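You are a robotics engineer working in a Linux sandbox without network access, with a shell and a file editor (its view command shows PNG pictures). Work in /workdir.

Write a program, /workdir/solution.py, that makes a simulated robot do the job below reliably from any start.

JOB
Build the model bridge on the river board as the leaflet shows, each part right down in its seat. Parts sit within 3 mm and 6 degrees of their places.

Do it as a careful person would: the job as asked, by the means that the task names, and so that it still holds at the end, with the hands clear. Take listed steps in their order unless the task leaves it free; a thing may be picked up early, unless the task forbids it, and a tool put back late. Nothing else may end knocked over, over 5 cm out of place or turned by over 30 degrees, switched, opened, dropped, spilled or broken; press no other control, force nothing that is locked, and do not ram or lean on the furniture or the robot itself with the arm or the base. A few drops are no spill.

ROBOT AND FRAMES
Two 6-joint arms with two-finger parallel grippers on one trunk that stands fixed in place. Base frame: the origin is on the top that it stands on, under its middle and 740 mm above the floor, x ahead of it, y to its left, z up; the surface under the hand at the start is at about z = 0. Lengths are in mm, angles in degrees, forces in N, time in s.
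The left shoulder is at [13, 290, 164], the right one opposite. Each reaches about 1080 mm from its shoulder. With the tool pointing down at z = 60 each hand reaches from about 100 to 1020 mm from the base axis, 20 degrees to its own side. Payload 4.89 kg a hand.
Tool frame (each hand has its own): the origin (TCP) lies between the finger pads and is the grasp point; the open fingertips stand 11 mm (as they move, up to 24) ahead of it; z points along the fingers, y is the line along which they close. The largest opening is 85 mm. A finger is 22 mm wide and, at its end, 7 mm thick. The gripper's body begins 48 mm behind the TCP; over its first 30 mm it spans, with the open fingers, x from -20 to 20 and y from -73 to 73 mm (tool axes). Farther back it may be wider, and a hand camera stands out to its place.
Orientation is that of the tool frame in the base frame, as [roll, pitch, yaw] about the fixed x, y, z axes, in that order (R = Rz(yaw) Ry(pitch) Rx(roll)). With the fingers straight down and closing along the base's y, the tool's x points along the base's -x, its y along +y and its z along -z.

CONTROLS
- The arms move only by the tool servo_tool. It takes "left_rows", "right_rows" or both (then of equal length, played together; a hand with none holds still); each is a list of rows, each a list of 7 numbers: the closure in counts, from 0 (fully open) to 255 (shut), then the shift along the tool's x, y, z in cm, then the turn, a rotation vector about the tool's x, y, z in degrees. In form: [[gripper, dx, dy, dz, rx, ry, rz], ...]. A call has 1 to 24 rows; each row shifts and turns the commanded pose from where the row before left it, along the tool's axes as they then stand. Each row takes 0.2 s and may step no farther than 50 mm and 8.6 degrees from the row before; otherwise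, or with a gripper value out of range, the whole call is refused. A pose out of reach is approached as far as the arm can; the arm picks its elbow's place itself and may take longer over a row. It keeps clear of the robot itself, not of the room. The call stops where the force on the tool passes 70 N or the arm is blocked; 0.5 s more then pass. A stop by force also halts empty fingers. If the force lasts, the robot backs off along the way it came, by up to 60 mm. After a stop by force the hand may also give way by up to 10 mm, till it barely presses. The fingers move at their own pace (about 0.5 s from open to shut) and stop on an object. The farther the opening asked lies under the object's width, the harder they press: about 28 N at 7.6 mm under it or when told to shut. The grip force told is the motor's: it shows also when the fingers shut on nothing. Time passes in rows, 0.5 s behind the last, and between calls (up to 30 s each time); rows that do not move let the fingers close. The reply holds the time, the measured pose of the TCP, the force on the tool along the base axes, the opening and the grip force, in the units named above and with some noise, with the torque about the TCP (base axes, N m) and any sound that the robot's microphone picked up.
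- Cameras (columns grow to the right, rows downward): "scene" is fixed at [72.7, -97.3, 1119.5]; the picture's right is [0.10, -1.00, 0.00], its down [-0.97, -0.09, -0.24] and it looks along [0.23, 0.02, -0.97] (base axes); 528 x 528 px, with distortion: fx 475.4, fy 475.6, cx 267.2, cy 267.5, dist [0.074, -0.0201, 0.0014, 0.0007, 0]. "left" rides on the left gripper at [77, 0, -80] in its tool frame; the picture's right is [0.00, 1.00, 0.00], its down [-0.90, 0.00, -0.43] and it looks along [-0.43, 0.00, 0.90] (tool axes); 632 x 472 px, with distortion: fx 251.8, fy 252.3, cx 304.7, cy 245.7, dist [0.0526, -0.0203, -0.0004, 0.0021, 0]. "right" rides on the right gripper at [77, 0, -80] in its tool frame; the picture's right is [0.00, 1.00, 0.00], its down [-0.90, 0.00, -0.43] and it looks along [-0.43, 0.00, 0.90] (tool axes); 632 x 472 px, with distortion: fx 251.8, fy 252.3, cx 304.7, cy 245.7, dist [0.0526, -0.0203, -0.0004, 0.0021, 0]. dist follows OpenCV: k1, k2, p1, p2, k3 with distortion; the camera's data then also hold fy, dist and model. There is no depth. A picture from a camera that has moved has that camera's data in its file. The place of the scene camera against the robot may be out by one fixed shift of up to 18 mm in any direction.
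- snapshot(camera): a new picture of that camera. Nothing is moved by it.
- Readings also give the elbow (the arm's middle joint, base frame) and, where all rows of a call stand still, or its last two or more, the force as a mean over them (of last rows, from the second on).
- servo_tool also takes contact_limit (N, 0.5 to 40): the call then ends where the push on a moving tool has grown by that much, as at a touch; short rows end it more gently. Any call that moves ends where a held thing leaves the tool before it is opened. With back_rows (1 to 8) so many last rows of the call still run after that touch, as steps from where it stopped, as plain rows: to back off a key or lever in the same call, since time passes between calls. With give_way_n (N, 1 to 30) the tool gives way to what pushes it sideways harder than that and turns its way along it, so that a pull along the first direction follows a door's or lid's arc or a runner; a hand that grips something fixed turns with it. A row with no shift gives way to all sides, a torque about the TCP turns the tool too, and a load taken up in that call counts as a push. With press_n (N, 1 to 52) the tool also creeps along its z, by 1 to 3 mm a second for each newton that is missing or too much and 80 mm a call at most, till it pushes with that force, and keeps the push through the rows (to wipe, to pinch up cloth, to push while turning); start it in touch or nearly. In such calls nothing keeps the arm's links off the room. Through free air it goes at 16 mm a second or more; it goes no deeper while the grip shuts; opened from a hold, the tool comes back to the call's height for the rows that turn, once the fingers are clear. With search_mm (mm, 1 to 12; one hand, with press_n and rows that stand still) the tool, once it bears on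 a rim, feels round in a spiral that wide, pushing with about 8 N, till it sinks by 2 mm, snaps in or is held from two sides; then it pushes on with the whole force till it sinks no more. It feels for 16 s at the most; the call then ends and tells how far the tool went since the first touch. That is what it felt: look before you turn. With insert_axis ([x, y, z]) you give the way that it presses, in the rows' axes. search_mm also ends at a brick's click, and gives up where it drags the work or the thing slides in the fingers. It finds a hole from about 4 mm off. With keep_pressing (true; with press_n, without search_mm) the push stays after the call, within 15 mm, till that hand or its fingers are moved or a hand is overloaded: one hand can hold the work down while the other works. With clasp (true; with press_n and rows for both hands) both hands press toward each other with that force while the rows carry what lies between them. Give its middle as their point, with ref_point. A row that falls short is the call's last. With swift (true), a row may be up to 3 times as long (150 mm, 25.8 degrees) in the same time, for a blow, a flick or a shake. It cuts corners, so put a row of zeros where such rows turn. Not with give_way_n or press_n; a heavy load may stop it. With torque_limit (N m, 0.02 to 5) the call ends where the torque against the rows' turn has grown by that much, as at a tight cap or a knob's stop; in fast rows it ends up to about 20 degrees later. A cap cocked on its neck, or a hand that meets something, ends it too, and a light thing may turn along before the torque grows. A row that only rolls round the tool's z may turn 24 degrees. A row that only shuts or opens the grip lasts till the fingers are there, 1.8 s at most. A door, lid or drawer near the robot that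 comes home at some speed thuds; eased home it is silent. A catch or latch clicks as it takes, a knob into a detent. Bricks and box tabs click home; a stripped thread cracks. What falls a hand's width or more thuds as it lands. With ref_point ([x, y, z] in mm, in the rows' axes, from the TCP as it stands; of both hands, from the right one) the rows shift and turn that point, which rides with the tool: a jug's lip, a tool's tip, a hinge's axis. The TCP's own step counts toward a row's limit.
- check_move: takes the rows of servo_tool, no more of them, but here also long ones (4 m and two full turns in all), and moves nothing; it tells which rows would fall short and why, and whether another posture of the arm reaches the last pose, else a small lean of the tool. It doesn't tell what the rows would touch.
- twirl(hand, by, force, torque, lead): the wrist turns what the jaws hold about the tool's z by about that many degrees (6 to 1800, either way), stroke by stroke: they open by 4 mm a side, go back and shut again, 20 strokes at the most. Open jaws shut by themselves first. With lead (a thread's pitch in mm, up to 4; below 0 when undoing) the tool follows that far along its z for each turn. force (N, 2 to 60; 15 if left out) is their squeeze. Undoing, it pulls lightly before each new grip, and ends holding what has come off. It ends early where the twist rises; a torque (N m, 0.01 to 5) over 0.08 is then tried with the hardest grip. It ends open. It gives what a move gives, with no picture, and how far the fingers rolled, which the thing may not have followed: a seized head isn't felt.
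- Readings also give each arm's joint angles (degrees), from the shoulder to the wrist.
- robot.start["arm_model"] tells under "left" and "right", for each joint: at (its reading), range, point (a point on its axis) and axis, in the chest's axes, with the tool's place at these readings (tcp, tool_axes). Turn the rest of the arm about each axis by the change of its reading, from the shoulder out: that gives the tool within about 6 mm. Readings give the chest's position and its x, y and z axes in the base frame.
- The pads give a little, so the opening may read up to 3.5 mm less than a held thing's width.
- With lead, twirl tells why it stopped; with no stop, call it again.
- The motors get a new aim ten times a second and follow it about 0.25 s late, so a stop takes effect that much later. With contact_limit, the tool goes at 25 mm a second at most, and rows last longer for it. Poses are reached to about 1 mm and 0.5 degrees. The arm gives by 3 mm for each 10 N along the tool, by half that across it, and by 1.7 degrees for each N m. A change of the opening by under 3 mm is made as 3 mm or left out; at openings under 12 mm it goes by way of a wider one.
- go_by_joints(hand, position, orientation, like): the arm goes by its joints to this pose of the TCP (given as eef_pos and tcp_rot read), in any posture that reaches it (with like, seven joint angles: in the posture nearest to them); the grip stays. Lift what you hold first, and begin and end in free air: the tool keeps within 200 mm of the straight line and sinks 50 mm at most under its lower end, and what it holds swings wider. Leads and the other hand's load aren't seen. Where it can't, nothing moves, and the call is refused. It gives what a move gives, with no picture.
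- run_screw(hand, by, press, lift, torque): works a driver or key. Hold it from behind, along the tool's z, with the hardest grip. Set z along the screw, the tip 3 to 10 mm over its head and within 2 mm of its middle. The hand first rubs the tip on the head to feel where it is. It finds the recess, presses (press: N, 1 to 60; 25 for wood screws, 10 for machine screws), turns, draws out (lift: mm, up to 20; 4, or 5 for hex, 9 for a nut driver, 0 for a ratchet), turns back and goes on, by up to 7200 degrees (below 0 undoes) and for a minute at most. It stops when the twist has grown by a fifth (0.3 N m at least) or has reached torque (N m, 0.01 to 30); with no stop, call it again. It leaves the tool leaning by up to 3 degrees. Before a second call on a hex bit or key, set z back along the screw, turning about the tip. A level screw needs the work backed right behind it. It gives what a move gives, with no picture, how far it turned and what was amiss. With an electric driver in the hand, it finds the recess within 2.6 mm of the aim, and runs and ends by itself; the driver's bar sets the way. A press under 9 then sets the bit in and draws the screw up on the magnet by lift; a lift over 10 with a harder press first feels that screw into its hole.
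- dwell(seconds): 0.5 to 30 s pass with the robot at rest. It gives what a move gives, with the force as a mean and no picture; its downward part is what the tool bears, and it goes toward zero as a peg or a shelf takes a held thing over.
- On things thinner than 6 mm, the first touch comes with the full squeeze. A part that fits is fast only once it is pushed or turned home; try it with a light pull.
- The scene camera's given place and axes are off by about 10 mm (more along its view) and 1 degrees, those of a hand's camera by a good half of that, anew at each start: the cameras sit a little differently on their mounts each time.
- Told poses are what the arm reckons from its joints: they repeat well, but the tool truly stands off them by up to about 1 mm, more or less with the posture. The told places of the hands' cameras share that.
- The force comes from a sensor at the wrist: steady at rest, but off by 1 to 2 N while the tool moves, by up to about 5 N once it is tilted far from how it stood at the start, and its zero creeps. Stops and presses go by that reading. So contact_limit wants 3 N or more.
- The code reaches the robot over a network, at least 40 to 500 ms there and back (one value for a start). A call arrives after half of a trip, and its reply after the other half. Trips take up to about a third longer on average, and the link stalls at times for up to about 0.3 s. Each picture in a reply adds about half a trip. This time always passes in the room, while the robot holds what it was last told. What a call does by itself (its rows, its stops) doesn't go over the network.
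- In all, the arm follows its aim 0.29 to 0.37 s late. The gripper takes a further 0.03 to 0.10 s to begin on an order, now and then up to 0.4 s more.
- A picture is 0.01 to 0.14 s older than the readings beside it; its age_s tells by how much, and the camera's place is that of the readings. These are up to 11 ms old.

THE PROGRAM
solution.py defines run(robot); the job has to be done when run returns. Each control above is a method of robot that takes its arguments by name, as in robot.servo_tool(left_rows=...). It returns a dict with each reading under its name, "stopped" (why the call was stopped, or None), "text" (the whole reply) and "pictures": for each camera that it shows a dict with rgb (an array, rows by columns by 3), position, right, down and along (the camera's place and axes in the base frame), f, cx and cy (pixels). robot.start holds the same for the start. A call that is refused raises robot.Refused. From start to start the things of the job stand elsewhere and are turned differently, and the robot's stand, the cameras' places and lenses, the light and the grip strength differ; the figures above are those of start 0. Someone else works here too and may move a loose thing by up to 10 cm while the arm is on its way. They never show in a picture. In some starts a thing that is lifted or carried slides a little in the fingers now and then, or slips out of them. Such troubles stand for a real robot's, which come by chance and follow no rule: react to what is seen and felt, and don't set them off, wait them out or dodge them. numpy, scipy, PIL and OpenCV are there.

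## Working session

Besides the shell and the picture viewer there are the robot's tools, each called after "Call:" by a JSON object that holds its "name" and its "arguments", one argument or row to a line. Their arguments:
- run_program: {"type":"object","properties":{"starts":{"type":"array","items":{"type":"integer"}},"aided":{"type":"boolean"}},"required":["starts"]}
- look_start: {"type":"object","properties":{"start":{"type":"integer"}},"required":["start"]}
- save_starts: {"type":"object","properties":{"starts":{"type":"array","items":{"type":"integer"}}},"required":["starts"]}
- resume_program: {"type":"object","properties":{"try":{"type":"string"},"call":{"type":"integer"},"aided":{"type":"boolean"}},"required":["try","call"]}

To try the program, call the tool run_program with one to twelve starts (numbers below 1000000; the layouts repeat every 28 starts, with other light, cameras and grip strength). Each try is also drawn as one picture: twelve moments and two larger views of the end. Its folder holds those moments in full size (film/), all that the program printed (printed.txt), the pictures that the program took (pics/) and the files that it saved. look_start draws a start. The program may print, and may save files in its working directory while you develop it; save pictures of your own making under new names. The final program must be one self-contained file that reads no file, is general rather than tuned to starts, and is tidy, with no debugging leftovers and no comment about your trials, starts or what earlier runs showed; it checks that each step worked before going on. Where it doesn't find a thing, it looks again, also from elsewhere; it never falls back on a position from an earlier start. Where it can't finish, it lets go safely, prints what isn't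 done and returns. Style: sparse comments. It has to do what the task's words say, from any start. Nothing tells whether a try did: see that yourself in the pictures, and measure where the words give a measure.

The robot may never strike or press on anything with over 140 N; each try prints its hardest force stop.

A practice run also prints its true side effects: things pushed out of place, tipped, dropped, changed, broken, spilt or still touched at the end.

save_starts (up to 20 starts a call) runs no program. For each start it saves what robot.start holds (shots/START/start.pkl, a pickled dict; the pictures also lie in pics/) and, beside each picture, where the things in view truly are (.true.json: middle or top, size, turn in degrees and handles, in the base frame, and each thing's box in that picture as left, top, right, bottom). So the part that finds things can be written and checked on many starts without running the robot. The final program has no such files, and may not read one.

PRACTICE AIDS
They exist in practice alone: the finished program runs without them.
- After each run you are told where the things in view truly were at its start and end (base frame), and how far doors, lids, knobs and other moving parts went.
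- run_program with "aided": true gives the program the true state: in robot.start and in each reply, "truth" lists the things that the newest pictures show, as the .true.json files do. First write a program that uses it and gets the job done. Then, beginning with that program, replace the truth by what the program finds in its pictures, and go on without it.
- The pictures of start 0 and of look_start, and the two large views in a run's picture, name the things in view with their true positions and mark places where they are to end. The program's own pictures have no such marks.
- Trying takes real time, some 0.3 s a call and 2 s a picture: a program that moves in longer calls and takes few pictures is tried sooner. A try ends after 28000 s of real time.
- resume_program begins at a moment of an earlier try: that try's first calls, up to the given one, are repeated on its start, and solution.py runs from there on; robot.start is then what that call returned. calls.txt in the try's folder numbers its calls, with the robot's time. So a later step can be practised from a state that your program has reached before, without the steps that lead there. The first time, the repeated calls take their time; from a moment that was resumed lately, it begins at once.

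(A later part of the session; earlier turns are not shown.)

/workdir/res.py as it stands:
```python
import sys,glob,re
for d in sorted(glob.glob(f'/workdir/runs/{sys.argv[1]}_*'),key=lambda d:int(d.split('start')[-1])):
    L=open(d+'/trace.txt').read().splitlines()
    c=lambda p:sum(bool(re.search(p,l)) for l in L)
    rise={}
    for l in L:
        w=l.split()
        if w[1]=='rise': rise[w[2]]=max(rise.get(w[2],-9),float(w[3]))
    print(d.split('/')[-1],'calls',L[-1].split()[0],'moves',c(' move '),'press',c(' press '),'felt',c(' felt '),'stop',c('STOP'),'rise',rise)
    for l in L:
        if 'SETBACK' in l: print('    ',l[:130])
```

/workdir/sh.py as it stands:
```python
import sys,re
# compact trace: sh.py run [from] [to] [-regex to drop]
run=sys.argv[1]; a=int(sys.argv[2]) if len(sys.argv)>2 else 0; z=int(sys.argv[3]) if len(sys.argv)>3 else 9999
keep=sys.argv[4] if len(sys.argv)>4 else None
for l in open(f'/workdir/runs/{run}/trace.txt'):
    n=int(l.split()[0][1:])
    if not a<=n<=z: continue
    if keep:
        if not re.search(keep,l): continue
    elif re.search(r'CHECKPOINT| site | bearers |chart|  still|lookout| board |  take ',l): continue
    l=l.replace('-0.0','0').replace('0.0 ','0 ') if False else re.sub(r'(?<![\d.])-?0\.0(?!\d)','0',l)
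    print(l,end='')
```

Call:
{"name": "run_program", "arguments": {
  "starts": [56,58,64,66],
  "aided": true
}}

```text
start 56: the program ran to its end; ended at 1789 s after 1033 calls; force stops 0; side effects: none; picture: runs/033_start56/film.png
truly, at the start (base frame, mm): river board middle [198.0, 80.0, 10.0], turned 75.0 degrees; bridge pier middle [454.0, 220.0, 23.0], turned -143.0 degrees; road ramp middle [203.0, -286.0, 24.0], turned 10.0 degrees; bridge pier middle [461.0, 316.0, 23.0], turned -171.0 degrees; road ramp middle [365.0, -448.0, 24.0], turned 16.0 degrees; road deck middle [290.0, 424.0, 7.0], turned -31.0 degrees; bridge truss middle [410.0, -4.0, 48.0], turned -113.0 degrees; bridge truss middle [451.0, -21.0, 48.0], turned -113.0 degrees; cross beam middle [446.0, 116.0, 10.0], turned -127.0 degrees; cross beam middle [450.0, -378.0, 10.0], turned -112.0 degrees; cross beam middle [488.0, -232.0, 10.0], turned -99.0 degrees; leaflet middle [615.0, 5.0, 133.0], turned -89.0 degrees; truss holder middle [430.0, -13.0, 13.0], turned -113.0 degrees
truly, at the end (base frame, mm): river board middle [199.0, 81.0, 10.0], turned 74.0 degrees; bridge pier middle [176.0, -4.0, 37.0], turned -106.0 degrees; road ramp middle [157.0, -73.0, 38.0], turned 74.0 degrees; bridge pier middle [223.0, 165.0, 37.0], turned -106.0 degrees; road ramp middle [242.0, 234.0, 38.0], turned -105.0 degrees; road deck middle [200.0, 81.0, 55.0], turned -106.0 degrees; bridge truss middle [221.0, 75.0, 89.0], turned -106.0 degrees; bridge truss middle [179.0, 87.0, 89.0], turned -106.0 degrees; cross beam middle [211.0, 121.0, 122.0], turned 74.0 degrees; cross beam middle [189.0, 41.0, 122.0], turned -106.0 degrees; cross beam middle [200.0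, 81.0, 122.0], turned -106.0 degrees; truss holder middle [430.0, -13.0, 13.0], turned -113.0 degrees; leaflet middle [615.0, 5.0, 133.0], turned -89.0 degrees
the pier slipped (test, 0.79)
the deck slipped (test, 0.69)
no way was found to bring a deck to its seat
no way was found to bring a deck to its seat
no way was found to bring a deck to its seat
the beam slipped (test, 0.78)
the ramp is no longer where it was
the ramp slipped (test, 0.85)
the ramp is no longer where it was
the ramp slipped (test, 0.62)
The bridge is built.

start 58: the program ran to its end; ended at 1439 s after 818 calls; force stops 0; side effects: none; picture: runs/033_start58/film.png
truly, at the start (base frame, mm): river board middle [199.0, 34.0, 10.0], turned 80.0 degrees; bridge pier middle [314.0, 323.0, 23.0], turned -107.0 degrees; road ramp middle [282.0, -327.0, 24.0], turned 92.0 degrees; bridge pier middle [409.0, 339.0, 23.0], turned 141.0 degrees; road ramp middle [121.0, -297.0, 24.0], turned 140.0 degrees; road deck middle [387.0, 471.0, 7.0], turned -20.0 degrees; bridge truss middle [348.0, 44.0, 48.0], turned -97.0 degrees; bridge truss middle [392.0, 39.0, 48.0], turned -97.0 degrees; cross beam middle [395.0, -198.0, 10.0], turned -140.0 degrees; cross beam middle [355.0, -92.0, 10.0], turned -59.0 degrees; cross beam middle [461.0, -264.0, 10.0], turned 53.0 degrees; leaflet middle [556.0, 60.0, 133.0], turned -87.0 degrees; truss holder middle [370.0, 42.0, 13.0], turned -97.0 degrees
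truly, at the end (base frame, mm): river board middle [199.0, 34.0, 10.0], turned 80.0 degrees; bridge pier middle [184.0, -53.0, 37.0], turned -100.0 degrees; road ramp middle [282.0, -327.0, 24.0], turned 92.0 degrees; bridge pier middle [215.0, 120.0, 37.0], turned -100.0 degrees; road ramp middle [121.0, -297.0, 24.0], turned 140.0 degrees; road deck middle [361.0, -160.0, 7.0], turned -90.0 degrees; bridge truss middle [339.0, -160.0, 41.0], turned -90.0 degrees; bridge truss middle [383.0, -160.0, 41.0], turned -90.0 degrees; cross beam middle [281.0, -120.0, 10.0], turned 0.0 degrees; cross beam middle [318.0, 278.0, 10.0], turned 60.0 degrees; cross beam middle [361.0, 159.0, 10.0], turned -90.0 degrees; truss holder middle [370.0, 42.0, 13.0], turned -97.0 degrees; leaflet middle [556.0, 60.0, 133.0], turned -87.0 degrees
the pier is no longer where it was
the pier slipped (test, 0.90)
the deck slipped (test, 0.75)
the beam slipped (test, 0.81)
the board is not where it was
a beam does not seem to be in its seat
a beam does not seem to be in its seat
the board is not where it was
a truss does not seem to be in its seat
a truss does not seem to be in its seat
the board is not where it was
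a deck does not seem to be in its seat
the deck is no longer where it was
the deck is no longer where it was
the beam is no longer where it was
the beam is no longer where it was
no way was found to bring a deck to its seat
the deck was not gripped
the deck was not gripped
Not in place: 1 x deck, 2 x truss, 3 x beam, 2 x ramp

start 64: the program ran to its end; ended at 2196 s after 1445 calls; force stops 0; side effects: bridge ramp0 on the floor; picture: runs/033_start64/film.png
truly, at the start (base frame, mm): river board middle [270.0, 62.0, 10.0], turned -93.0 degrees; bridge pier middle [437.0, 184.0, 23.0], turned 163.0 degrees; road ramp middle [359.0, -237.0, 24.0], turned -161.0 degrees; bridge pier middle [51.0, 183.0, 23.0], turned 147.0 degrees; road ramp middle [199.0, -280.0, 24.0], turned -3.0 degrees; road deck middle [372.0, 359.0, 7.0], turned 1.0 degrees; bridge truss middle [392.0, 28.0, 48.0], turned -94.0 degrees; bridge truss middle [436.0, 24.0, 48.0], turned -94.0 degrees; cross beam middle [496.0, -344.0, 10.0], turned -142.0 degrees; cross beam middle [434.0, -114.0, 10.0], turned -104.0 degrees; cross beam middle [500.0, -249.0, 10.0], turned 103.0 degrees; leaflet middle [594.0, 38.0, 133.0], turned -93.0 degrees; truss holder middle [414.0, 26.0, 13.0], turned -94.0 degrees
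truly, at the end (base frame, mm): river board middle [271.0, 63.0, 10.0], turned -93.0 degrees; bridge pier middle [266.0, -25.0, 37.0], turned -93.0 degrees; bridge pier middle [277.0, 151.0, 37.0], turned 87.0 degrees; road ramp middle [281.0, 222.0, 38.0], turned -93.0 degrees; road deck middle [271.0, 63.0, 55.0], turned 87.0 degrees; bridge truss middle [249.0, 64.0, 89.0], turned -93.0 degrees; bridge truss middle [293.0, 61.0, 89.0], turned -93.0 degrees; cross beam middle [268.0, 21.0, 122.0], turned -93.0 degrees; cross beam middle [271.0, 62.0, 122.0], turned 87.0 degrees; cross beam middle [273.0, 105.0, 122.0], turned 87.0 degrees; antler piece middle [315.0, 549.0, 56.0], turned -90.0 degrees; moose scarf middle [315.0, 663.0, 43.0], turned -90.0 degrees; slotted holder middle [315.0, 625.0, 13.0], turned -90.0 degrees; fir sapling middle [315.0, 701.0, 44.0], turned -90.0 degrees
the pier slipped (test, 0.46)
the deck slipped (test, 0.65)
the beam slipped (test, 0.99)
the beam was not gripped
the ramp slipped (test, 0.12)
the ramp slipped (test, 0.69)
the ramp is no longer where it was
the ramp was not gripped
no way was found to bring a ramp to its seat
no way was found to bring a ramp to its seat
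no way was found to bring a ramp to its seat
no way was found to bring a ramp to its seat
no way was found to bring a ramp to its seat
no way was found to bring a ramp to its seat
no way was found to bring a ramp to its seat
no way was found to bring a ramp to its seat
no way was found to bring a ramp to its seat
Not in place: 1 x ramp

start 66: the program ran to its end; ended at 1190 s after 652 calls; force stops 0; side effects: none; picture: runs/033_start66/film.png
truly, at the start (base frame, mm): river board middle [183.0, -11.0, 10.0], turned -91.0 degrees; bridge pier middle [318.0, 187.0, 23.0], turned 100.0 degrees; road ramp middle [339.0, -204.0, 24.0], turned 168.0 degrees; bridge pier middle [302.0, 121.0, 23.0], turned -73.0 degrees; road ramp middle [352.0, -431.0, 24.0], turned 101.0 degrees; road deck middle [333.0, 344.0, 7.0], turned -110.0 degrees; bridge truss middle [290.0, -55.0, 48.0], turned -97.0 degrees; bridge truss middle [334.0, -60.0, 48.0], turned -97.0 degrees; cross beam middle [208.0, -317.0, 10.0], turned 130.0 degrees; cross beam middle [317.0, -284.0, 10.0], turned 13.0 degrees; cross beam middle [458.0, -313.0, 10.0], turned -23.0 degrees; leaflet middle [555.0, -44.0, 133.0], turned -88.0 degrees; truss holder middle [312.0, -58.0, 13.0], turned -97.0 degrees
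truly, at the end (base frame, mm): river board middle [182.0, -12.0, 10.0], turned -91.0 degrees; road ramp middle [179.0, -172.0, 38.0], turned 89.0 degrees; bridge pier middle [184.0, 76.0, 37.0], turned -91.0 degrees; road ramp middle [185.0, 148.0, 38.0], turned -91.0 degrees; road deck middle [182.0, -12.0, 55.0], turned -91.0 degrees; bridge truss middle [160.0, -12.0, 89.0], turned -91.0 degrees; bridge truss middle [204.0, -13.0, 89.0], turned -91.0 degrees; cross beam middle [183.0, 30.0, 122.0], turned 89.0 degrees; cross beam middle [182.0, -12.0, 122.0], turned -91.0 degrees; cross beam middle [181.0, -54.0, 122.0], turned -91.0 degrees; truss holder middle [312.0, -58.0, 13.0], turned -97.0 degrees
the pier slipped (test, 0.88)
the deck slipped (test, 0.19)
the beam slipped (test, 0.90)
a beam does not seem to be in its seat
the ramp slipped (test, 0.23)
the ramp slipped (test, 0.95)
a ramp does not seem to be in its seat
The bridge is built.
```

```bash
cd /workdir; python res.py 033 | cut -c1-110
```

```text
033_start56 calls #1032 moves 20 press 10 felt 0 stop 0 rise {'pier': 1.99, 'deck': 0.26, 'truss': 2.71, 'beam
     #51 SETBACK the pier slipped (test, 0.79) 80.40 [262.2 155.6 70.7]
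     #121 SETBACK the deck slipped (test, 0.69) 208.80 [262.3 173.5 80.6]
     #228 SETBACK no way was found to bring a deck to its seat 404.80 None
     #334 SETBACK no way was found to bring a deck to its seat 598.20 None
     #405 SETBACK no way was found to bring a deck to its seat 720.70 None
     #576 SETBACK the beam slipped (test, 0.78) 1020.90 [270.5 160.5 142.3]
     #678 SETBACK the ramp is no longer where it was 1197.60 [202.2 -286.0 23.6]
     #709 SETBACK the ramp slipped (test, 0.85) 1251.20 [397.5 116.7 73.2]
     #788 SETBACK the ramp is no longer where it was 1377.10 [457.4 151.5 22.3]
     #919 SETBACK the ramp slipped (test, 0.62) 1599.10 [394.3 186.3 60.6]
033_start58 calls #817 moves 26 press 7 felt 0 stop 0 rise {'pier': 1.66, 'deck': 0.13, 'truss': 1.98, 'beam':
     #37 SETBACK the pier is no longer where it was 52.60 [314.4 322.9 23.1]
     #50 SETBACK the pier slipped (test, 0.90) 78.40 [224.3 174.8 87.3]
     #145 SETBACK the deck slipped (test, 0.75) 247.50 [277.5 106.4 105.0]
     #262 SETBACK the beam slipped (test, 0.81) 428.40 [212.3 -82.3 151.1]
     #357 SETBACK the board is not where it was 589.80 None
     #374 SETBACK unseated beam
     #374 SETBACK unseated beam
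     #441 SETBACK the board is not where it was 709.80 None
     #458 SETBACK unseated truss
     #458 SETBACK unseated truss
     #647 SETBACK the board is not where it was 1124.80 None
     #664 SETBACK unseated deck
     #682 SETBACK the deck is no longer where it was 1187.40 [98.0 160.5 8.0]
     #704 SETBACK the deck is no longer where it was 1226.90 [97.9 160.7 8.2]
     #723 SETBACK the beam is no longer where it was 1262.00 [76.1 18.3 10.2]
     #731 SETBACK the beam is no longer where it was 1283.80 [93.6 198.1 10.3]
     #766 SETBACK no way was found to bring a deck to its seat 1344.90 None
     #795 SETBACK the deck was not gripped 1397.50 [360.8 -159.9 7.6]
     #817 SETBACK the deck was not gripped 1436.00 [360.8 -160.0 7.6]
033_start64 calls #1445 moves 25 press 13 felt 5 stop 0 rise {'pier': 1.48, 'deck': 0.14, 'truss': 3.37, 'beam
     #46 SETBACK the pier slipped (test, 0.46) 62.50 [357.2 194.9 62.3]
     #134 SETBACK the deck slipped (test, 0.65) 207.10 [346.0 195.1 88.5]
     #237 SETBACK the beam slipped (test, 0.99) 358.70 [270.4 48.2 170.4]
     #379 SETBACK the beam was not gripped 578.80 [151.7 155.8 4.3]
     #472 SETBACK the ramp slipped (test, 0.12) 739.20 [403.1 -175.9 66.2]
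     #530 SETBACK the ramp slipped (test, 0.69) 828.30 [307.5 -219.4 62.6]
     #571 SETBACK the ramp is no longer where it was 895.70 [188.4 -259.2 55.0]
     #596 SETBACK the ramp was not gripped 935.60 [191.9 -274.5 54.1]
     #677 SETBACK no way was found to bring a ramp to its seat 1048.10 None
     #786 SETBACK no way was found to bring a ramp to its seat 1215.80 None
     #881 SETBACK no way was found to bring a ramp to its seat 1358.00 None
     #966 SETBACK no way was found to bring a ramp to its seat 1481.30 None
     #1063 SETBACK no way was found to bring a ramp to its seat 1633.60 None
     #1160 SETBACK no way was found to bring a ramp to its seat 1780.00 None
     #1245 SETBACK no way was found to bring a ramp to its seat 1902.50 None
     #1348 SETBACK no way was found to bring a ramp to its seat 2051.10 None
     #1445 SETBACK no way was found to bring a ramp to its seat 2195.70 None
033_start66 calls #651 moves 22 press 10 felt 0 stop 0 rise {'pier': 1.91, 'deck': 0.36, 'truss': 3.05, 'beam'
     #45 SETBACK the pier slipped (test, 0.88) 72.60 [185.1 132.2 77.7]
     #203 SETBACK the deck slipped (test, 0.19) 372.80 [332.2 344.7 105.5]
     #301 SETBACK the beam slipped (test, 0.90) 539.40 [194.4 -126.1 157.8]
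     #464 SETBACK unseated beam
     #498 SETBACK the ramp slipped (test, 0.23) 901.20 [351.2 -429.8 88.9]
     #560 SETBACK the ramp slipped (test, 0.95) 1017.00 [240.4 165.5 121.8]
     #628 SETBACK unseated ramp
```

```bash
cd /workdir && python sh.py 033_start58 236 445 'site|move|SETBACK|exam|took|laid|held|SEAT|still|found|gone|confirm|STOP' | cut -c1-150
```

```text
#237  held 106 0.79 49.31 [0 -0.3 0.2 -0.2 0.2 -0.1] 0.80 50.07 [0 -0.4 0.4 -0.2 0.1 -0.2]
#237  site 572 0.68 [0.3 -0.1 0.7 0.1 0.1 0.2]
#240  held 107 0.79 49.94 [0 -0.1 0.2 -0.1 0 -0.1] 0.79 49.73 [0 -0.2 0.4 -0.1 -0.1 -0.1]
#240  site 837 0.69 [0 0.1 -0.1 0 0 -0.1]
#248  site 460 0.76 [-0.7 -0.5 0.1 0.4 -0.1 0]
#248   still truss 130 0.72 [0.2 0.4 -0.5 0 0 -0.1] 0.73 [0.2 0.4 -0.6 0.1 0 -0.2] 404.80
#248 SEATED truss 133 0.83 [-0.1 -0.2 -1.2 -0.1 0.1 0.1] 0.85 [0 -0.2 -4.6 -0.1 -0.4 0.1] 404.80
#248 move beam right 1.88 [394.2 -199.0 28.0] 130.50 0.35 30 to [192.2 -7.9 112.8] True
#254 confirm beam 0.92 0.75 1.00 113 [0.9 0.2 0.4 0.1 0.3 -0.3]
#257 took False 10.10 [0.9 -0.9 -1.4 0 0.3 0.2] [0.5 -0.5 0.5]
#262 SETBACK the beam slipped (test, 0.81) 428.40 [212.3 -82.3 151.1]
#267  site 770 0.69 [0.1 0.2 0.2 -0.2 -0.2 0]
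#267   still truss 261 0.85 [-0.7 -0.7 0.4 -0.8 0.7 0.1] 0.83 [-1.2 -0.6 4.1 -0.8 2.5 0.1] 437.90
#267 SEATED truss 153 0.67 [-0.4 0.2 0 0.4 0.3 -0.2] 0.65 [-0.6 0.6 1.5 0.4 0.8 -0.2] 437.90
#270  site 885 0.65 [-0.1 0 -0.5 0.1 0.1 0.1]
#270   still truss 142 0.69 [0.2 0.4 -0.4 0.2 0.1 0] 0.69 [0.2 0.4 -0.5 0.2 0.1 0] 441.60
#270 SEATED truss 213 0.61 [-0.3 -0.6 1.7 -0.8 0.2 0.1] 0.61 [-0.3 -0.7 2.2 -1.0 0.1 0.1] 441.60
#284 examined beam [195.7 -92.7 20.0] 4 0.56 0.92 4.00 [186.6 -86.1 25.4 47.9 84.1 -36.8]
#284 move beam right 1.83 [354.5 -92.7 28.4] 30.42 0.22 30 to [199.3 33.3 112.5] True
#288 confirm beam 0.93 0.98 1.00 119 [0.1 -1.3 -0.5 0.1 -0.1 0.1]
#291 took False 10.10 [-0.2 -0.1 -0.5 0 -0.1 -0.1] [-0.3 0 0.8]
#295  held 77 0.84 27.98 [-0.1 0.1 0 0 -0.6 -0.4] 0.87 29.89 [-0.1 -0.8 -1.1 -0.9 -0.8 -0.4]
#295  site 815 0.69 [-0.2 0.1 -0.1 0 0 0]
#298  held 77 0.86 29.28 [0.1 0.1 0 0 -0.1 0.1] 0.87 29.43 [0.1 0 -0.1 -0.3 -0.2 0.2]
#298  site 1738 0.63 [0 0 -0.1 0 0 0]
#304  site 1020 0.62 [0.3 0.2 0 0.1 0.1 0]
#304 SEATED beam 115 0.77 [0 0 -0.6 -0.3 0 -0.2] 0.79 [-0.2 -0.4 -1.3 -0.7 0.5 -0.2] 492.20
#304 move beam right 1.97 [458.9 -265.1 28.0] 142.02 0.40 30 to [191.8 -7.8 112.4] True
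#309 confirm beam 0.91 0.72 1.00 108 [1.7 -0.3 0 0.2 -0.4 0.5]
#312 took False 10.10 [-0.7 0.4 0.4 0.5 -0.3 0.2] [0.1 0.3 1.2]
#316  held 62 0.90 25.39 [0 0.1 0 0 0.1 -0.2] 0.90 25.74 [0.1 0 0.7 0.6 0.1 -0.4]
#316  site 928 0.69 [-0.1 0.2 -0.2 0 0.1 0]
#319  held 62 0.85 23.58 [0.1 0 0 0 -0.2 0] 0.85 23.89 [0.1 -0.8 2.1 0.6 -0.3 -0.1]
#319  site 1775 0.66 [-0.1 -0.1 0.1 0 0 0]
#325  site 969 0.66 [0.2 0 -0.1 0 0 0]
#325   still beam 150 0.68 [0.4 0.5 -0.3 0.1 -0.9 0.1] 0.67 [1.3 1.6 -2.4 0.9 -1.9 0.1] 524.60
#325 SEATED beam 97 0.71 [0 -0.1 0 0.5 0 0.1] 0.71 [0.4 -0.6 1.9 0.7 -1.0 0] 524.60
#325 move beam right 25.00 [198.6 -105.4 40.6] 311.85 49.70 82 to [280.0 -120.0 0] False
#330 confirm beam 0.54 0.92 1.00 517 [1.3 0 0.3 0.2 -0.9 -0.4]
#335 took False 61.90 [0.2 0.2 0.2 0.1 0 -0.2] [-1.4 1.6 2.7]
#341 laid beam [280.6 -119.9 1.4 -0.1 0 179.8] 1.39
#343 move beam right 1.97 [280.6 -119.9 28.2] 269.80 0.00 30 to [206.7 75.1 112.0] True
#348 confirm beam 0.95 0.95 1.00 111 [1.3 0.5 0.1 0.1 0 1.6]
#351 took False 10.10 [-0.2 0.2 -0.1 -0.2 0.3 0.1] [0.4 0.3 0.6]
#355  held 77 0.85 28.50 [0 -0.1 0.1 0 -0.3 0] 0.88 30.28 [0 -0.5 1.0 0.2 -0.4 -0.1]
#355  site 1010 0.24 [0 -0.1 -0.2 -0.1 0 0]
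#357 SETBACK the board is not where it was 589.80 None
#362 laid beam [280.9 -120.1 0.1 -0.2 -0.4 0.2] -0.10
#367  site 933 0.12 [0.2 0 0.5 -0.2 -0.3 0]
#369   still beam 152 0.00 [0.2 0 0 0 0.1 0] 0.01 [-4.3 9.3 1.7 0 -2.4 -0.4] 610.50
#369 SEATED beam 174 0.12 [0.7 -2.0 -0.1 0.9 -0.4 1.9] 0.17 [0.9 9.1 0.3 1.2 -2.4 -1.3] 610.50
#372  site 1196 0.21 [0.5 0.1 -0.1 0 -0.1 0]
#374   still beam 165 0.01 [0 2.0 -0.1 -0.8 0 0] 0.04 [0.2 14.9 0.1 -1.7 0.2 -0.1] 616.20
#374 SEATED beam 172 0.00 [-0.1 0 0 0 0 0.1] 0.30 [-6.5 14.6 14.3 -2.8 -1.8 -7.2] 616.20
#374 SETBACK unseated beam
#374 SETBACK unseated beam
#390 examined beam [81.5 34.2 20.0] 4 0.44 0.83 2.06 [94.8 14.0 67.6 -30.2 -24.5 76.9]
#399 examined beam [81.3 85.5 20.0] 4 0.47 0.86 3.99 [101.7 55.5 67.6 -29.8 -23.2 77.0]
#426 move beam right 1.78 [280.9 -120.0 28.2] 90.20 0.00 30 to [191.9 -7.6 112.2] True
#432 confirm beam 0.94 0.88 1.00 110 [0.3 0.2 0 0.2 0 -0.2]
#435 took False 10.10 [0.6 0.9 -0.2 -0.2 -0.1 0.2] [-0.3 0.4 1.2]
#439  held 64 0.84 23.45 [0 0.2 0 0 0.3 -0.3] 0.84 23.35 [-0.2 -0.9 2.8 0.7 0.3 0.1]
#439  site 845 0.27 [-0.7 0.2 -0.7 0.1 -0.2 -0.1]
#441 SETBACK the board is not where it was 709.80 None
```

```bash
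cd /workdir && wc -l src/*.py && ls && ls runs | tail -20 && cat tr_drop.py
```

```text
   152 src/a_geom.py
   183 src/b_arm.py
   152 src/c_kit.py
   410 src/d_vision.py
   203 src/e_motion.py
    93 src/f_grips.py
   437 src/g_room.py
   235 src/h_plan.py
   342 src/i_job.py
  2207 total
a.txt
an3.py
an4.py
an5.py
an_reach.py
an_reach2.py
b.txt
calls.py
col1.py
col2.py
dbg.py
dev.py
devtail.py
e.py
e1.py
ed.py
ev.py
geo1.py
geo2.py
geo3.py
held_set.pkl
held_set.py
hs.py
lf.py
load.py
mk.py
mont.py
near.py
o2.txt
own.py
pics
replay.py
res.py
rp.py
runs
s1.txt
s2.txt
sh.py
shots
simplan.py
solution.py
src
src_v1
src_v2a
src_v2b
src_v2c
src_v2d
src_v2e
st.py
start0
t.png
t0.py
t1.py
t2.py
t3.py
t4.py
t5.py
t6.py
t7.py
t8.py
t9.py
t_a.py
t_mot.py
t_pair.py
t_proto.py
t_reach.py
t_surv.py
tr_drop.py
tr_explore.py
tr_foot.py
tr_ramp.py
tr_slide.py
v
v1.png
vdev.py
why.py
x1.npy
030_start72
030_start73
030_start74
031_start33
031_start55
031_start58
031_start59
031_start65
031_start72
032_start75
032_start76
032_start77
032_start78
032_start79
032_start80
032_start81
033_start56
033_start58
033_start64
033_start66
DROP=dict(pier=1,deck=1,truss=0,beam=1,ramp=2)
def TRIAL(b,hand,when):
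    arms=b.arms; load=arms.load[hand]
    if not hasattr(b,'left'): b.left=dict(DROP); b.rng=np.random.default_rng(int(abs(b.room.site.T[0,3])*1000)); b.last=None
    if b.left[load.shape.name]==0 or b.last==(len(b.room.built)): return
    b.left[load.shape.name]-=1; b.last=len(b.room.built); f=b.rng.uniform(0.1,1.0)
    def play(h,poses=(),still=0,**o):
        if h==hand and arms.load[h] and still==2 and len(poses)>2:
            del arms.play
            arms.play(h,list(poses)[:max(1,round(f*len(poses)))],still=1)
            T=arms.measured(h)@load.T; arms.set_fingers(h,load.width+9); arms.play(h,still=3)
            raise Setback(f"the {load.shape.name} slipped (test, {f:.2f})",(load.shape,apply(T,load.shape.middle)))
        return Arms.play(arms,h,poses,still,**o)
    arms.play=play
```

```bash
cd /workdir && cat src/i_job.py
```

```text
# ---------------------------------------------------------------- building

# Sideways offsets (along the pads, across them) for one try at a seat after the other.
NUDGES = [(0, 0), (0, 0), (1.5, 0), (-1.5, 0), (0, 1.3), (0, -1.3)]
# Parts without a lead-in go in corner first: pitched and rolled by so much, and so far inside the seat's walls.
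LEANS = {TRUSS: (0, 10, 1.5), RAMP: (4, 6, 2.2)}
# How far outward of its seat a part comes to rest on the rim.
RIMS = {PIER: (-30, 0), DECK: (0, 10), TRUSS: (0, -6), BEAM: (-10, 6), RAMP: (4, 6)}


class Builder:
    """Carries out the moves and checks what came of each."""

    def __init__(self, robot):
        self.room = Room()
        self.arms = Arms(robot, self.room)
        self.scout = Scout(robot, self.room, self.arms)
        self.planner = Planner(self.room, self.arms, self.scout)
        self.explored, self.shaken, self.lost = False, False, {}

    def reach(self, move):
        """Hovers over the part and measures its place from there; tells whether the move still holds."""
        hand, arms, scout, part = move.hand, self.arms, self.scout, move.part
        hover = backed(move.pick(), HOVER)
        arms.set_fingers(hand, move.opening)
        if not (arms.make_way(OTHER[hand], move.course, polite=False) and arms.travel(hand, hover, then=[move.pick()])):
            raise Setback(f"the {hand} hand found no way to the {part.shape.name}")
        view = scout.look(hand)
        scout.locate(view, part)
        scout.take_in(view)
        if part.thing not in self.room.things:
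            raise Setback(f"the {part.shape.name} is no longer where it was", (part.shape, part.middle))
        near = np.abs(untwist(inv(hover) @ backed(move.pick(), HOVER))).max() < 8
        return near and self.planner.room_to_take(move, self.room.obstacles(part)) < np.inf

    def take(self, move):
        """Grips the part and lifts it."""
        hand, arms, part, T = move.hand, self.arms, move.part, move.pick()
        arms.opening[hand] = move.opening
        arms.line(hand, backed(T, HOVER - 8))
        touched = arms.line(hand, T, step=6, still=2, contact_limit=8)
        # The pads centre the part and square it up; along them it stays where it stood.
        miss = untwist(inv(arms.measured(hand)) @ T)
        if not touched:
            arms.grip(hand, move.grip.width)
        trace("took", touched, arms.gap(hand), miss, arms.force(hand))  # dev
        self.room.remove(part)
        if touched or abs(arms.gap(hand) - move.grip.width) > 3.6:
            self.let_go(hand, move.opening)
            raise Setback(f"the {part.shape.name} was not gripped", (part.shape, part.middle))
        load = arms.load[hand] = Load(part.shape, move.grip, part.thing.level is not None)
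        load.T = twist(miss * [1, 0, 1, 0, 1, 0]) @ load.T
        if TRIAL: TRIAL(self, hand, "took")  # dev
        arms.play(hand, move.lifting(arms.aim[hand], load, self.room.obstacles()))

    def let_go(self, hand, opening):
        self.arms.set_fingers(hand, opening)
        self.arms.line(hand, backed(self.arms.aim[hand], HOVER), step=15, still=2)

    def carry(self, move):
        arms, hand, load = self.arms, move.hand, self.arms.load[move.hand]
        stops = move.stops(load, arms.aim[hand], self.room, self.room.obstacles())
        if not any(arms.travel(hand, stop, then=[move.target @ inv(load.T)]) for stop in stops):
            raise Setback(f"no way was found to carry the {load.shape.name}")

    def lay_down(self, hand, force):
        """Lowers the held part until it rests on something, presses it flat and lets go of it."""
        arms, load = self.arms, self.arms.load[hand]
        arms.line(hand, raised(arms.aim[hand], -6 - load.shape.lowest(arms.aim[hand] @ load.T)), step=3, contact_limit=3.5)
        arms.press_home(hand, force)
        T = arms.measured(hand) @ load.T
        flat = load.shape.laid(T, 0.0)
        trace("laid", load.shape.name, untwist(T), load.shape.lowest(T))  # dev
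        if np.linalg.norm(apply(T - flat, load.shape.middle)) < 10:
            self.room.add(Thing(load.shape, flat))
        else:
            self.lost[load.shape] = T[:3, 3]
        self.let_go(hand, load.width + 12)

    def shed(self, hand):
        """Frees the hand by laying its part on the table; failing that, on whatever is under it."""
        arms, load, planner = self.arms, self.arms.load[hand], self.planner
        arms.rise(hand, arms.aim[hand][2, 3] + 40)
        part = Part(Thing(load.shape, arms.aim[hand] @ inv(load.grip.T)))
        takes = sorted(planner.lies(0.0, hand, part, load.grip), key=lambda move: move.cost)
        tools = (move.target @ load.grip.T for take in takes for move in itertools.islice(planner.set_downs(take, self.room.obstacles(), []), 10))
        over_table = any(arms.travel(hand, raised(T, 28 - load.shape.lowest(T @ load.T))) for T in tools)
        self.lay_down(hand, 8 if over_table else 2)

    def look_with_load(self, hand, level=False):
        """A picture, and from it the pose of the held part, which may have slid between the pads and, unless level, swung."""
        view, load = self.scout.look(hand), self.arms.load[hand]
        around, guess, closing = solids([self.room.site]), view.tool @ load.T, load.T[1, :3]
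        REC.note(hand, load.shape.name, load.T, self.scout.mounts[hand], self.room.site.T, [(s.name, T) for s, T in self.room.built], level)  # dev

        def fitted(start, along, down, swing, search=0):
            spread = by_axis(closing, 0.3, along, swing, 0.4)
            spread[2] = down
            return Fit([view], load.shape, start, spread, around, search * spread * (spread > 1), held=True)

        # Only on a long part does a slight swing show reliably.
        sway = 1 if load.shape.size.max() > 150 else 0.03
        near = fitted(guess, 0.6, 0.15, sway)
        if level:
            wide = strongest(fitted(T, 4, 0.15, sway, 1.6) for T in load.shape.slides(guess))
        else:
            starts = [turned(guess, angle * view.tool[:3, 1], view.tool[:3, 3]) for angle in range(-30, 31, 6)]
            wide = strongest(fitted(fitted(T, 4, 5, 1, 1.6).T, 2, 3, 3) for T in starts)
        trace(" held", near.count, near.support, near.evidence, untwist(inv(guess) @ near.T), wide.support, wide.evidence, untwist(inv(guess) @ wide.T))  # dev
        better = wide.evidence > max(1.15 * near.evidence, 0) + 3 and wide.support > near.support + (0.05 if level else 0.11)
        slid = better and load.shape.apart(near.T, wide.T) > 1.5
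        fit, load.sure = wide if slid else near, load.sure and (level or not slid)
        load.T = inv(view.tool) @ fit.T
        view.hide(moved(load.shape.solids, fit.T))
        return view

    def measure_site(self, views):
        """Measures the board's place anew; tells whether it is still about there, as far as it shows."""
        site = self.room.site
        fit = Fit(views, site.shape, site.resting(), (3, 3, 1, 0.15, 0.15, 1), self.scout.backdrop(site), (4, 4, 0, 0, 0, 1))
        trace(" site", fit.count, fit.support, untwist(inv(site.T) @ fit.T))  # dev
        if fit.count > 30 and fit.support > 0.4:
            site.T = fit.T
        return fit.count <= 30 or fit.support > 0.4

    def bearing(self, views, shape):
        """The board's frame as the parts stand that are to bear this shape; they have a little play."""
        site = self.room.site
        if not self.measure_site(views):
            self.scout.find_board_again(views[0].hand)
            raise Setback("the board is not where it was")
        if shape not in BEARERS:
            return site.T
        bearers = joined("bearers", [member for member in self.room.built if member[0] is BEARERS[shape]])
        rest = joined("rest", [member for member in site.shape.members if member[0] is not BEARERS[shape]])
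        fit = Fit(views, bearers, site.T, (0.5, 0.5, 0.5, 0.1, 0.1, 0.3), moved(rest.solids, site.T))
        trace(" bearers", fit.count, fit.support, untwist(inv(site.T) @ fit.T))  # dev
        return fit.T

    def outward(self, place):
        """The signs of the directions in a seat's frame that lead away from the middle of the board."""
        return np.where(place[:3, :3].T @ (place - self.room.site.T)[:3, 3] > -2, 1, -1)

    def square_up(self, hand, place):
        """Presses the held part onto the rim of its seat, which levels it and tells how far down it sits between the pads."""
        arms, load = self.arms, self.arms.load[hand]
        rim = place @ pose(*(self.outward(place)[:2] * RIMS[load.shape]), DEPTHS[load.shape])
        arms.line(hand, raised(rim @ inv(load.T), 14), step=10)
        if not arms.line(hand, raised(rim @ inv(load.T), -16), step=2, contact_limit=3.5):
            raise Setback(f"the {load.shape.name} is not in the fingers as it seemed")
        arms.press_home(hand, 18)
        T = arms.measured(hand) @ load.T
        trace(" felt", untwist(inv(rim) @ T), arms.force(hand))  # dev
        load.T, load.sure = inv(arms.measured(hand)) @ raised(T, rim[2, 3] - T[2, 3]), True
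        arms.line(hand, raised(rim @ inv(load.T), 8), step=5)

    def insert(self, hand, place):
        """Lowers the held part into its seat and presses it home; tells whether it is right down."""
        arms, load = self.arms, self.arms.load[hand]
        def show(w): trace(w, untwist(inv(place) @ arms.measured(hand) @ load.T), place[:3, :3].T @ arms.force(hand), bool(arms.reading["stopped"]))  # dev
        depth, (pitch, roll, inside) = DEPTHS[load.shape], LEANS.get(load.shape, (0, 0, 0))
        way = np.sign([pitch, roll, 0]) * self.outward(place)
        corner = pose(*(way * load.shape.size / 2))

        def at(share, aside, height):
            tipped = pose(pitch=share * way[0] * pitch, roll=-share * way[1] * roll)
            return place @ pose(*(way * aside + height * UP)) @ corner @ tipped @ inv(corner) @ inv(load.T)

        arms.line(hand, at(1, -inside, depth + 4))
        arms.line(hand, at(1, -inside, depth - 5 if roll else -1.5), step=1.5 if roll else 2, contact_limit=3.5)
        show(" down")  # dev
        if roll:
            offset = arms.aim[hand] @ inv(at(1, -inside, depth - 2))
            arms.press(hand, 3, [offset @ at(1, aside, depth - 2) for aside in np.linspace(-inside, inside, 4)], 2)
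            show(" slide")  # dev
            offset = arms.aim[hand] @ inv(at(1, 0.7 * inside, depth - 3))
            arms.press(hand, 6, [offset @ at(share, min(0.7, share) * inside, depth - 3) for share in (0.75, 0.5, 0.25, 0)], 3)
            show(" right")  # dev
        arms.press_home(hand, 9)
        show(" press")  # dev
        return (inv(place) @ arms.measured(hand) @ load.T)[2, 3] < 2.2

    def put(self, move):
        """Brings the held part into its seat, by sight and then by feel."""
        hand, arms, load = move.hand, self.arms, self.arms.load[move.hand]
        shape, depth, seat = load.shape, DEPTHS[load.shape], inv(self.room.site.T) @ move.target
        seat = move.seat @ pose(yaw=180 * round(heading(inv(move.seat) @ seat) / 180))
        views = [self.look_with_load(hand)]
        place = self.bearing(views, shape) @ seat
        arms.line(hand, raised(place @ inv(load.T), depth + 30))
        for along, across in NUDGES:
            squared = not load.sure
            if squared:
                self.square_up(hand, place)
            if arms.line(hand, raised(place @ inv(load.T), depth + 7), step=5, still=2, contact_limit=6):
                arms.line(hand, raised(arms.aim[hand], 10), step=5, still=2)
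            place = self.bearing(views + [self.look_with_load(hand, squared)], shape) @ seat
            if load.sure:
                if clearance(place @ inv(load.T), hand_cloud(load.width), bodies([self.room.site])) < 0:
                    raise Setback(f"the {shape.name} has slid too far up between the pads")
                closing = arms.aim[hand][:3, 1]
                if self.insert(hand, shifted(place, along * unit(np.cross(closing, UP)) + across * closing)):
                    return
                # A try may have turned the part in the fingers and nudged the board.
                arms.line(hand, raised(arms.aim[hand], 10), step=4)
                views, load.sure = [], False
        raise Setback(f"the {shape.name} would not go into its seat")

    def looks_seated(self, view, shape, seat):
        """Whether a view shows a part to be right down in its seat; None if it shows too little of it."""
        site, rest = self.room.site, [member for member in self.room.built if member[1] is not seat]
        place, around = site.T @ seat, moved(joined("rest", [(BOARD, pose())] + rest).solids, site.T) + self.scout.backdrop(site)
        near = Fit([view], shape, place, (0.7,) * 6, around)
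        if near.count > 50:
            wide = strongest(Fit([view], shape, T, (4, 4, 5, 5, 5, 3), around, (5, 5, 10, 0, 0, 0)) for T in shape.slides(place))
            trace("SEATED" if seat is self.room.built[-1][1] else "  still", shape.name, near.count, near.support, untwist(inv(place) @ near.T), wide.support, untwist(inv(place) @ wide.T), self.arms.reading["t"])  # dev
            rise = apply(inv(place) @ near.T, shape.hull.points)[:, 2] - shape.hull.points[:, 2]
            trace("  rise", shape.name, rise.max(), rise.min())  # dev
            return bool(near.support > max(0.4, wide.support - 0.12) and np.abs(rise).max() < 3.6)

    def check(self, views):
        """Takes the parts off the list that none of the views shows in their seats, so that they are looked for closely."""
        room = self.room
        verdicts = {(shape, id(seat)): [] for shape, seat in room.built if all(BEARERS.get(other) is not shape for other, _ in room.built)}
        for view in views:
            if not self.measure_site([view]):
                view = self.scout.find_board_again(view.hand)
            for shape, seat in room.built:
                if (shape, id(seat)) in verdicts:
                    verdicts[shape, id(seat)].append(self.looks_seated(view, shape, seat))
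        for shape, seat in room.built:
            seen = verdicts.get((shape, id(seat)), [])
            if False in seen and True not in seen:
                print(f"a {shape.name} does not seem to be in its seat")
                trace("SETBACK unseated", shape.name)  # dev
                room.set_built([member for member in room.built if member[1] is not seat])
                self.lost[shape] = apply(room.site.T @ seat, shape.middle)

    def carry_out(self, move):
        trace("move", move.part.shape.name, move.hand, move.cost, move.pick()[:3, 3], heading(move.pick()) + 180, 180 - lean(move.pick()), move.opening, "to", move.target[:3, 3], move.seat is not None)  # dev
        if self.reach(move):
            self.take(move)
            self.shaken = True
            self.carry(move)
            if move.seat is None:
                self.lay_down(move.hand, 5)
                self.shaken = False
            else:
                self.put(move)
                self.room.set_built(self.room.built + [(move.part.shape, move.seat)])
                self.let_go(move.hand, move.grip.width + 8)
                self.shaken = self.room.step() is None
                self.check([self.scout.look(move.hand)])

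    def advance(self, shape):
        """Gets the step of this shape on by one move."""
        room = self.room
        if room.missing(shape):
            self.lost.setdefault(shape, room.site.T[:3, 3])
        while self.lost:
            lost, place = self.lost.popitem()
            if room.missing(lost):
                self.scout.hunt(lost, place)
        for part, seat in itertools.product(room.parts(shape), room.open_seats(shape)):
            if shape.apart(part.T, room.site.T @ seat) < 3.2:
                room.remove(part)
                room.set_built(room.built + [(shape, seat)])
                return
        move = self.planner.next_move(shape)
        if not move:
            self.start_afresh(shape)
            raise Setback(f"no way was found to bring a {shape.name} to its seat")
        try:
            self.carry_out(move)
        except Setback:
            self.planner.failures.append((move, move.target[:3, 3] if self.arms.load[move.hand] else move.part.middle))
            raise

    def start_afresh(self, shape):
        """Takes the hands away and forgets earlier failures or, with none, where the parts of this shape lie."""
        room, failures = self.room, self.planner.failures
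        for part in room.parts(*SEATS):
            if part.thing in room.things and (part.thing.level is None or part.shape is shape and not failures):
                room.things.remove(part.thing)
                self.lost[part.shape] = part.middle
        failures.clear()
        for hand in HANDS:
            any(self.arms.travel(hand, T, polite=True) for T in self.arms.rests[hand][:8])

    def inspect(self):
        """Looks the bridge over from two sides."""
        self.shaken = False
        if self.room.built:
            self.check(itertools.islice(self.scout.looks_round(self.room.site.T[:3, 3], (240, 300)), 2))

    def free_hands(self):
        for hand in HANDS:
            if self.arms.load[hand]:
                self.shed(hand)

    def build(self):
        """Goes on until the bridge stands, or until several rounds in a row have brought it no further."""
        most, idle = 0, 0
        while idle < 12:
            self.arms.link_room = 14.0 if idle < 4 else 4.0
            REC.checkpoint(self)  # dev
            try:
                self.free_hands()
                if not self.explored:
                    self.scout.explore()
                    self.explored = True
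                    continue  # dev
                if self.shaken:
                    self.inspect()
                if self.room.step() is None:
                    return
                self.advance(self.room.step())
            except Setback as setback:
                print(setback)
                trace("SETBACK", setback, self.arms.reading["t"], setback.lost and setback.lost[1])  # dev
                self.lost.update([setback.lost] if setback.lost else [])
                idle += 0.5
            most, idle = max(most, len(self.room.built)), (idle + 0.5) * (len(self.room.built) <= most)

    def finish(self):
        """Lets go, takes the hands away and tells what is left undone."""
        for hand in HANDS:
            with contextlib.suppress(Setback):
                if self.arms.load[hand]:
                    self.lay_down(hand, 2)
            with contextlib.suppress(Setback):
                self.arms.rise(hand, 260)
        undone = [f"{len(seats)} x {shape.name}" for shape in SEATS if (seats := self.room.open_seats(shape))]
        print("Not in place: " + ", ".join(undone) if undone else "The bridge is built.")


def run(robot):
    robot = REC.wrap(robot)  # dev
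    if RESUME: builder = REC.resume(robot); builder.build(); return builder.finish()  # dev
    builder = Builder(robot)
    builder.build()
    builder.finish()
```

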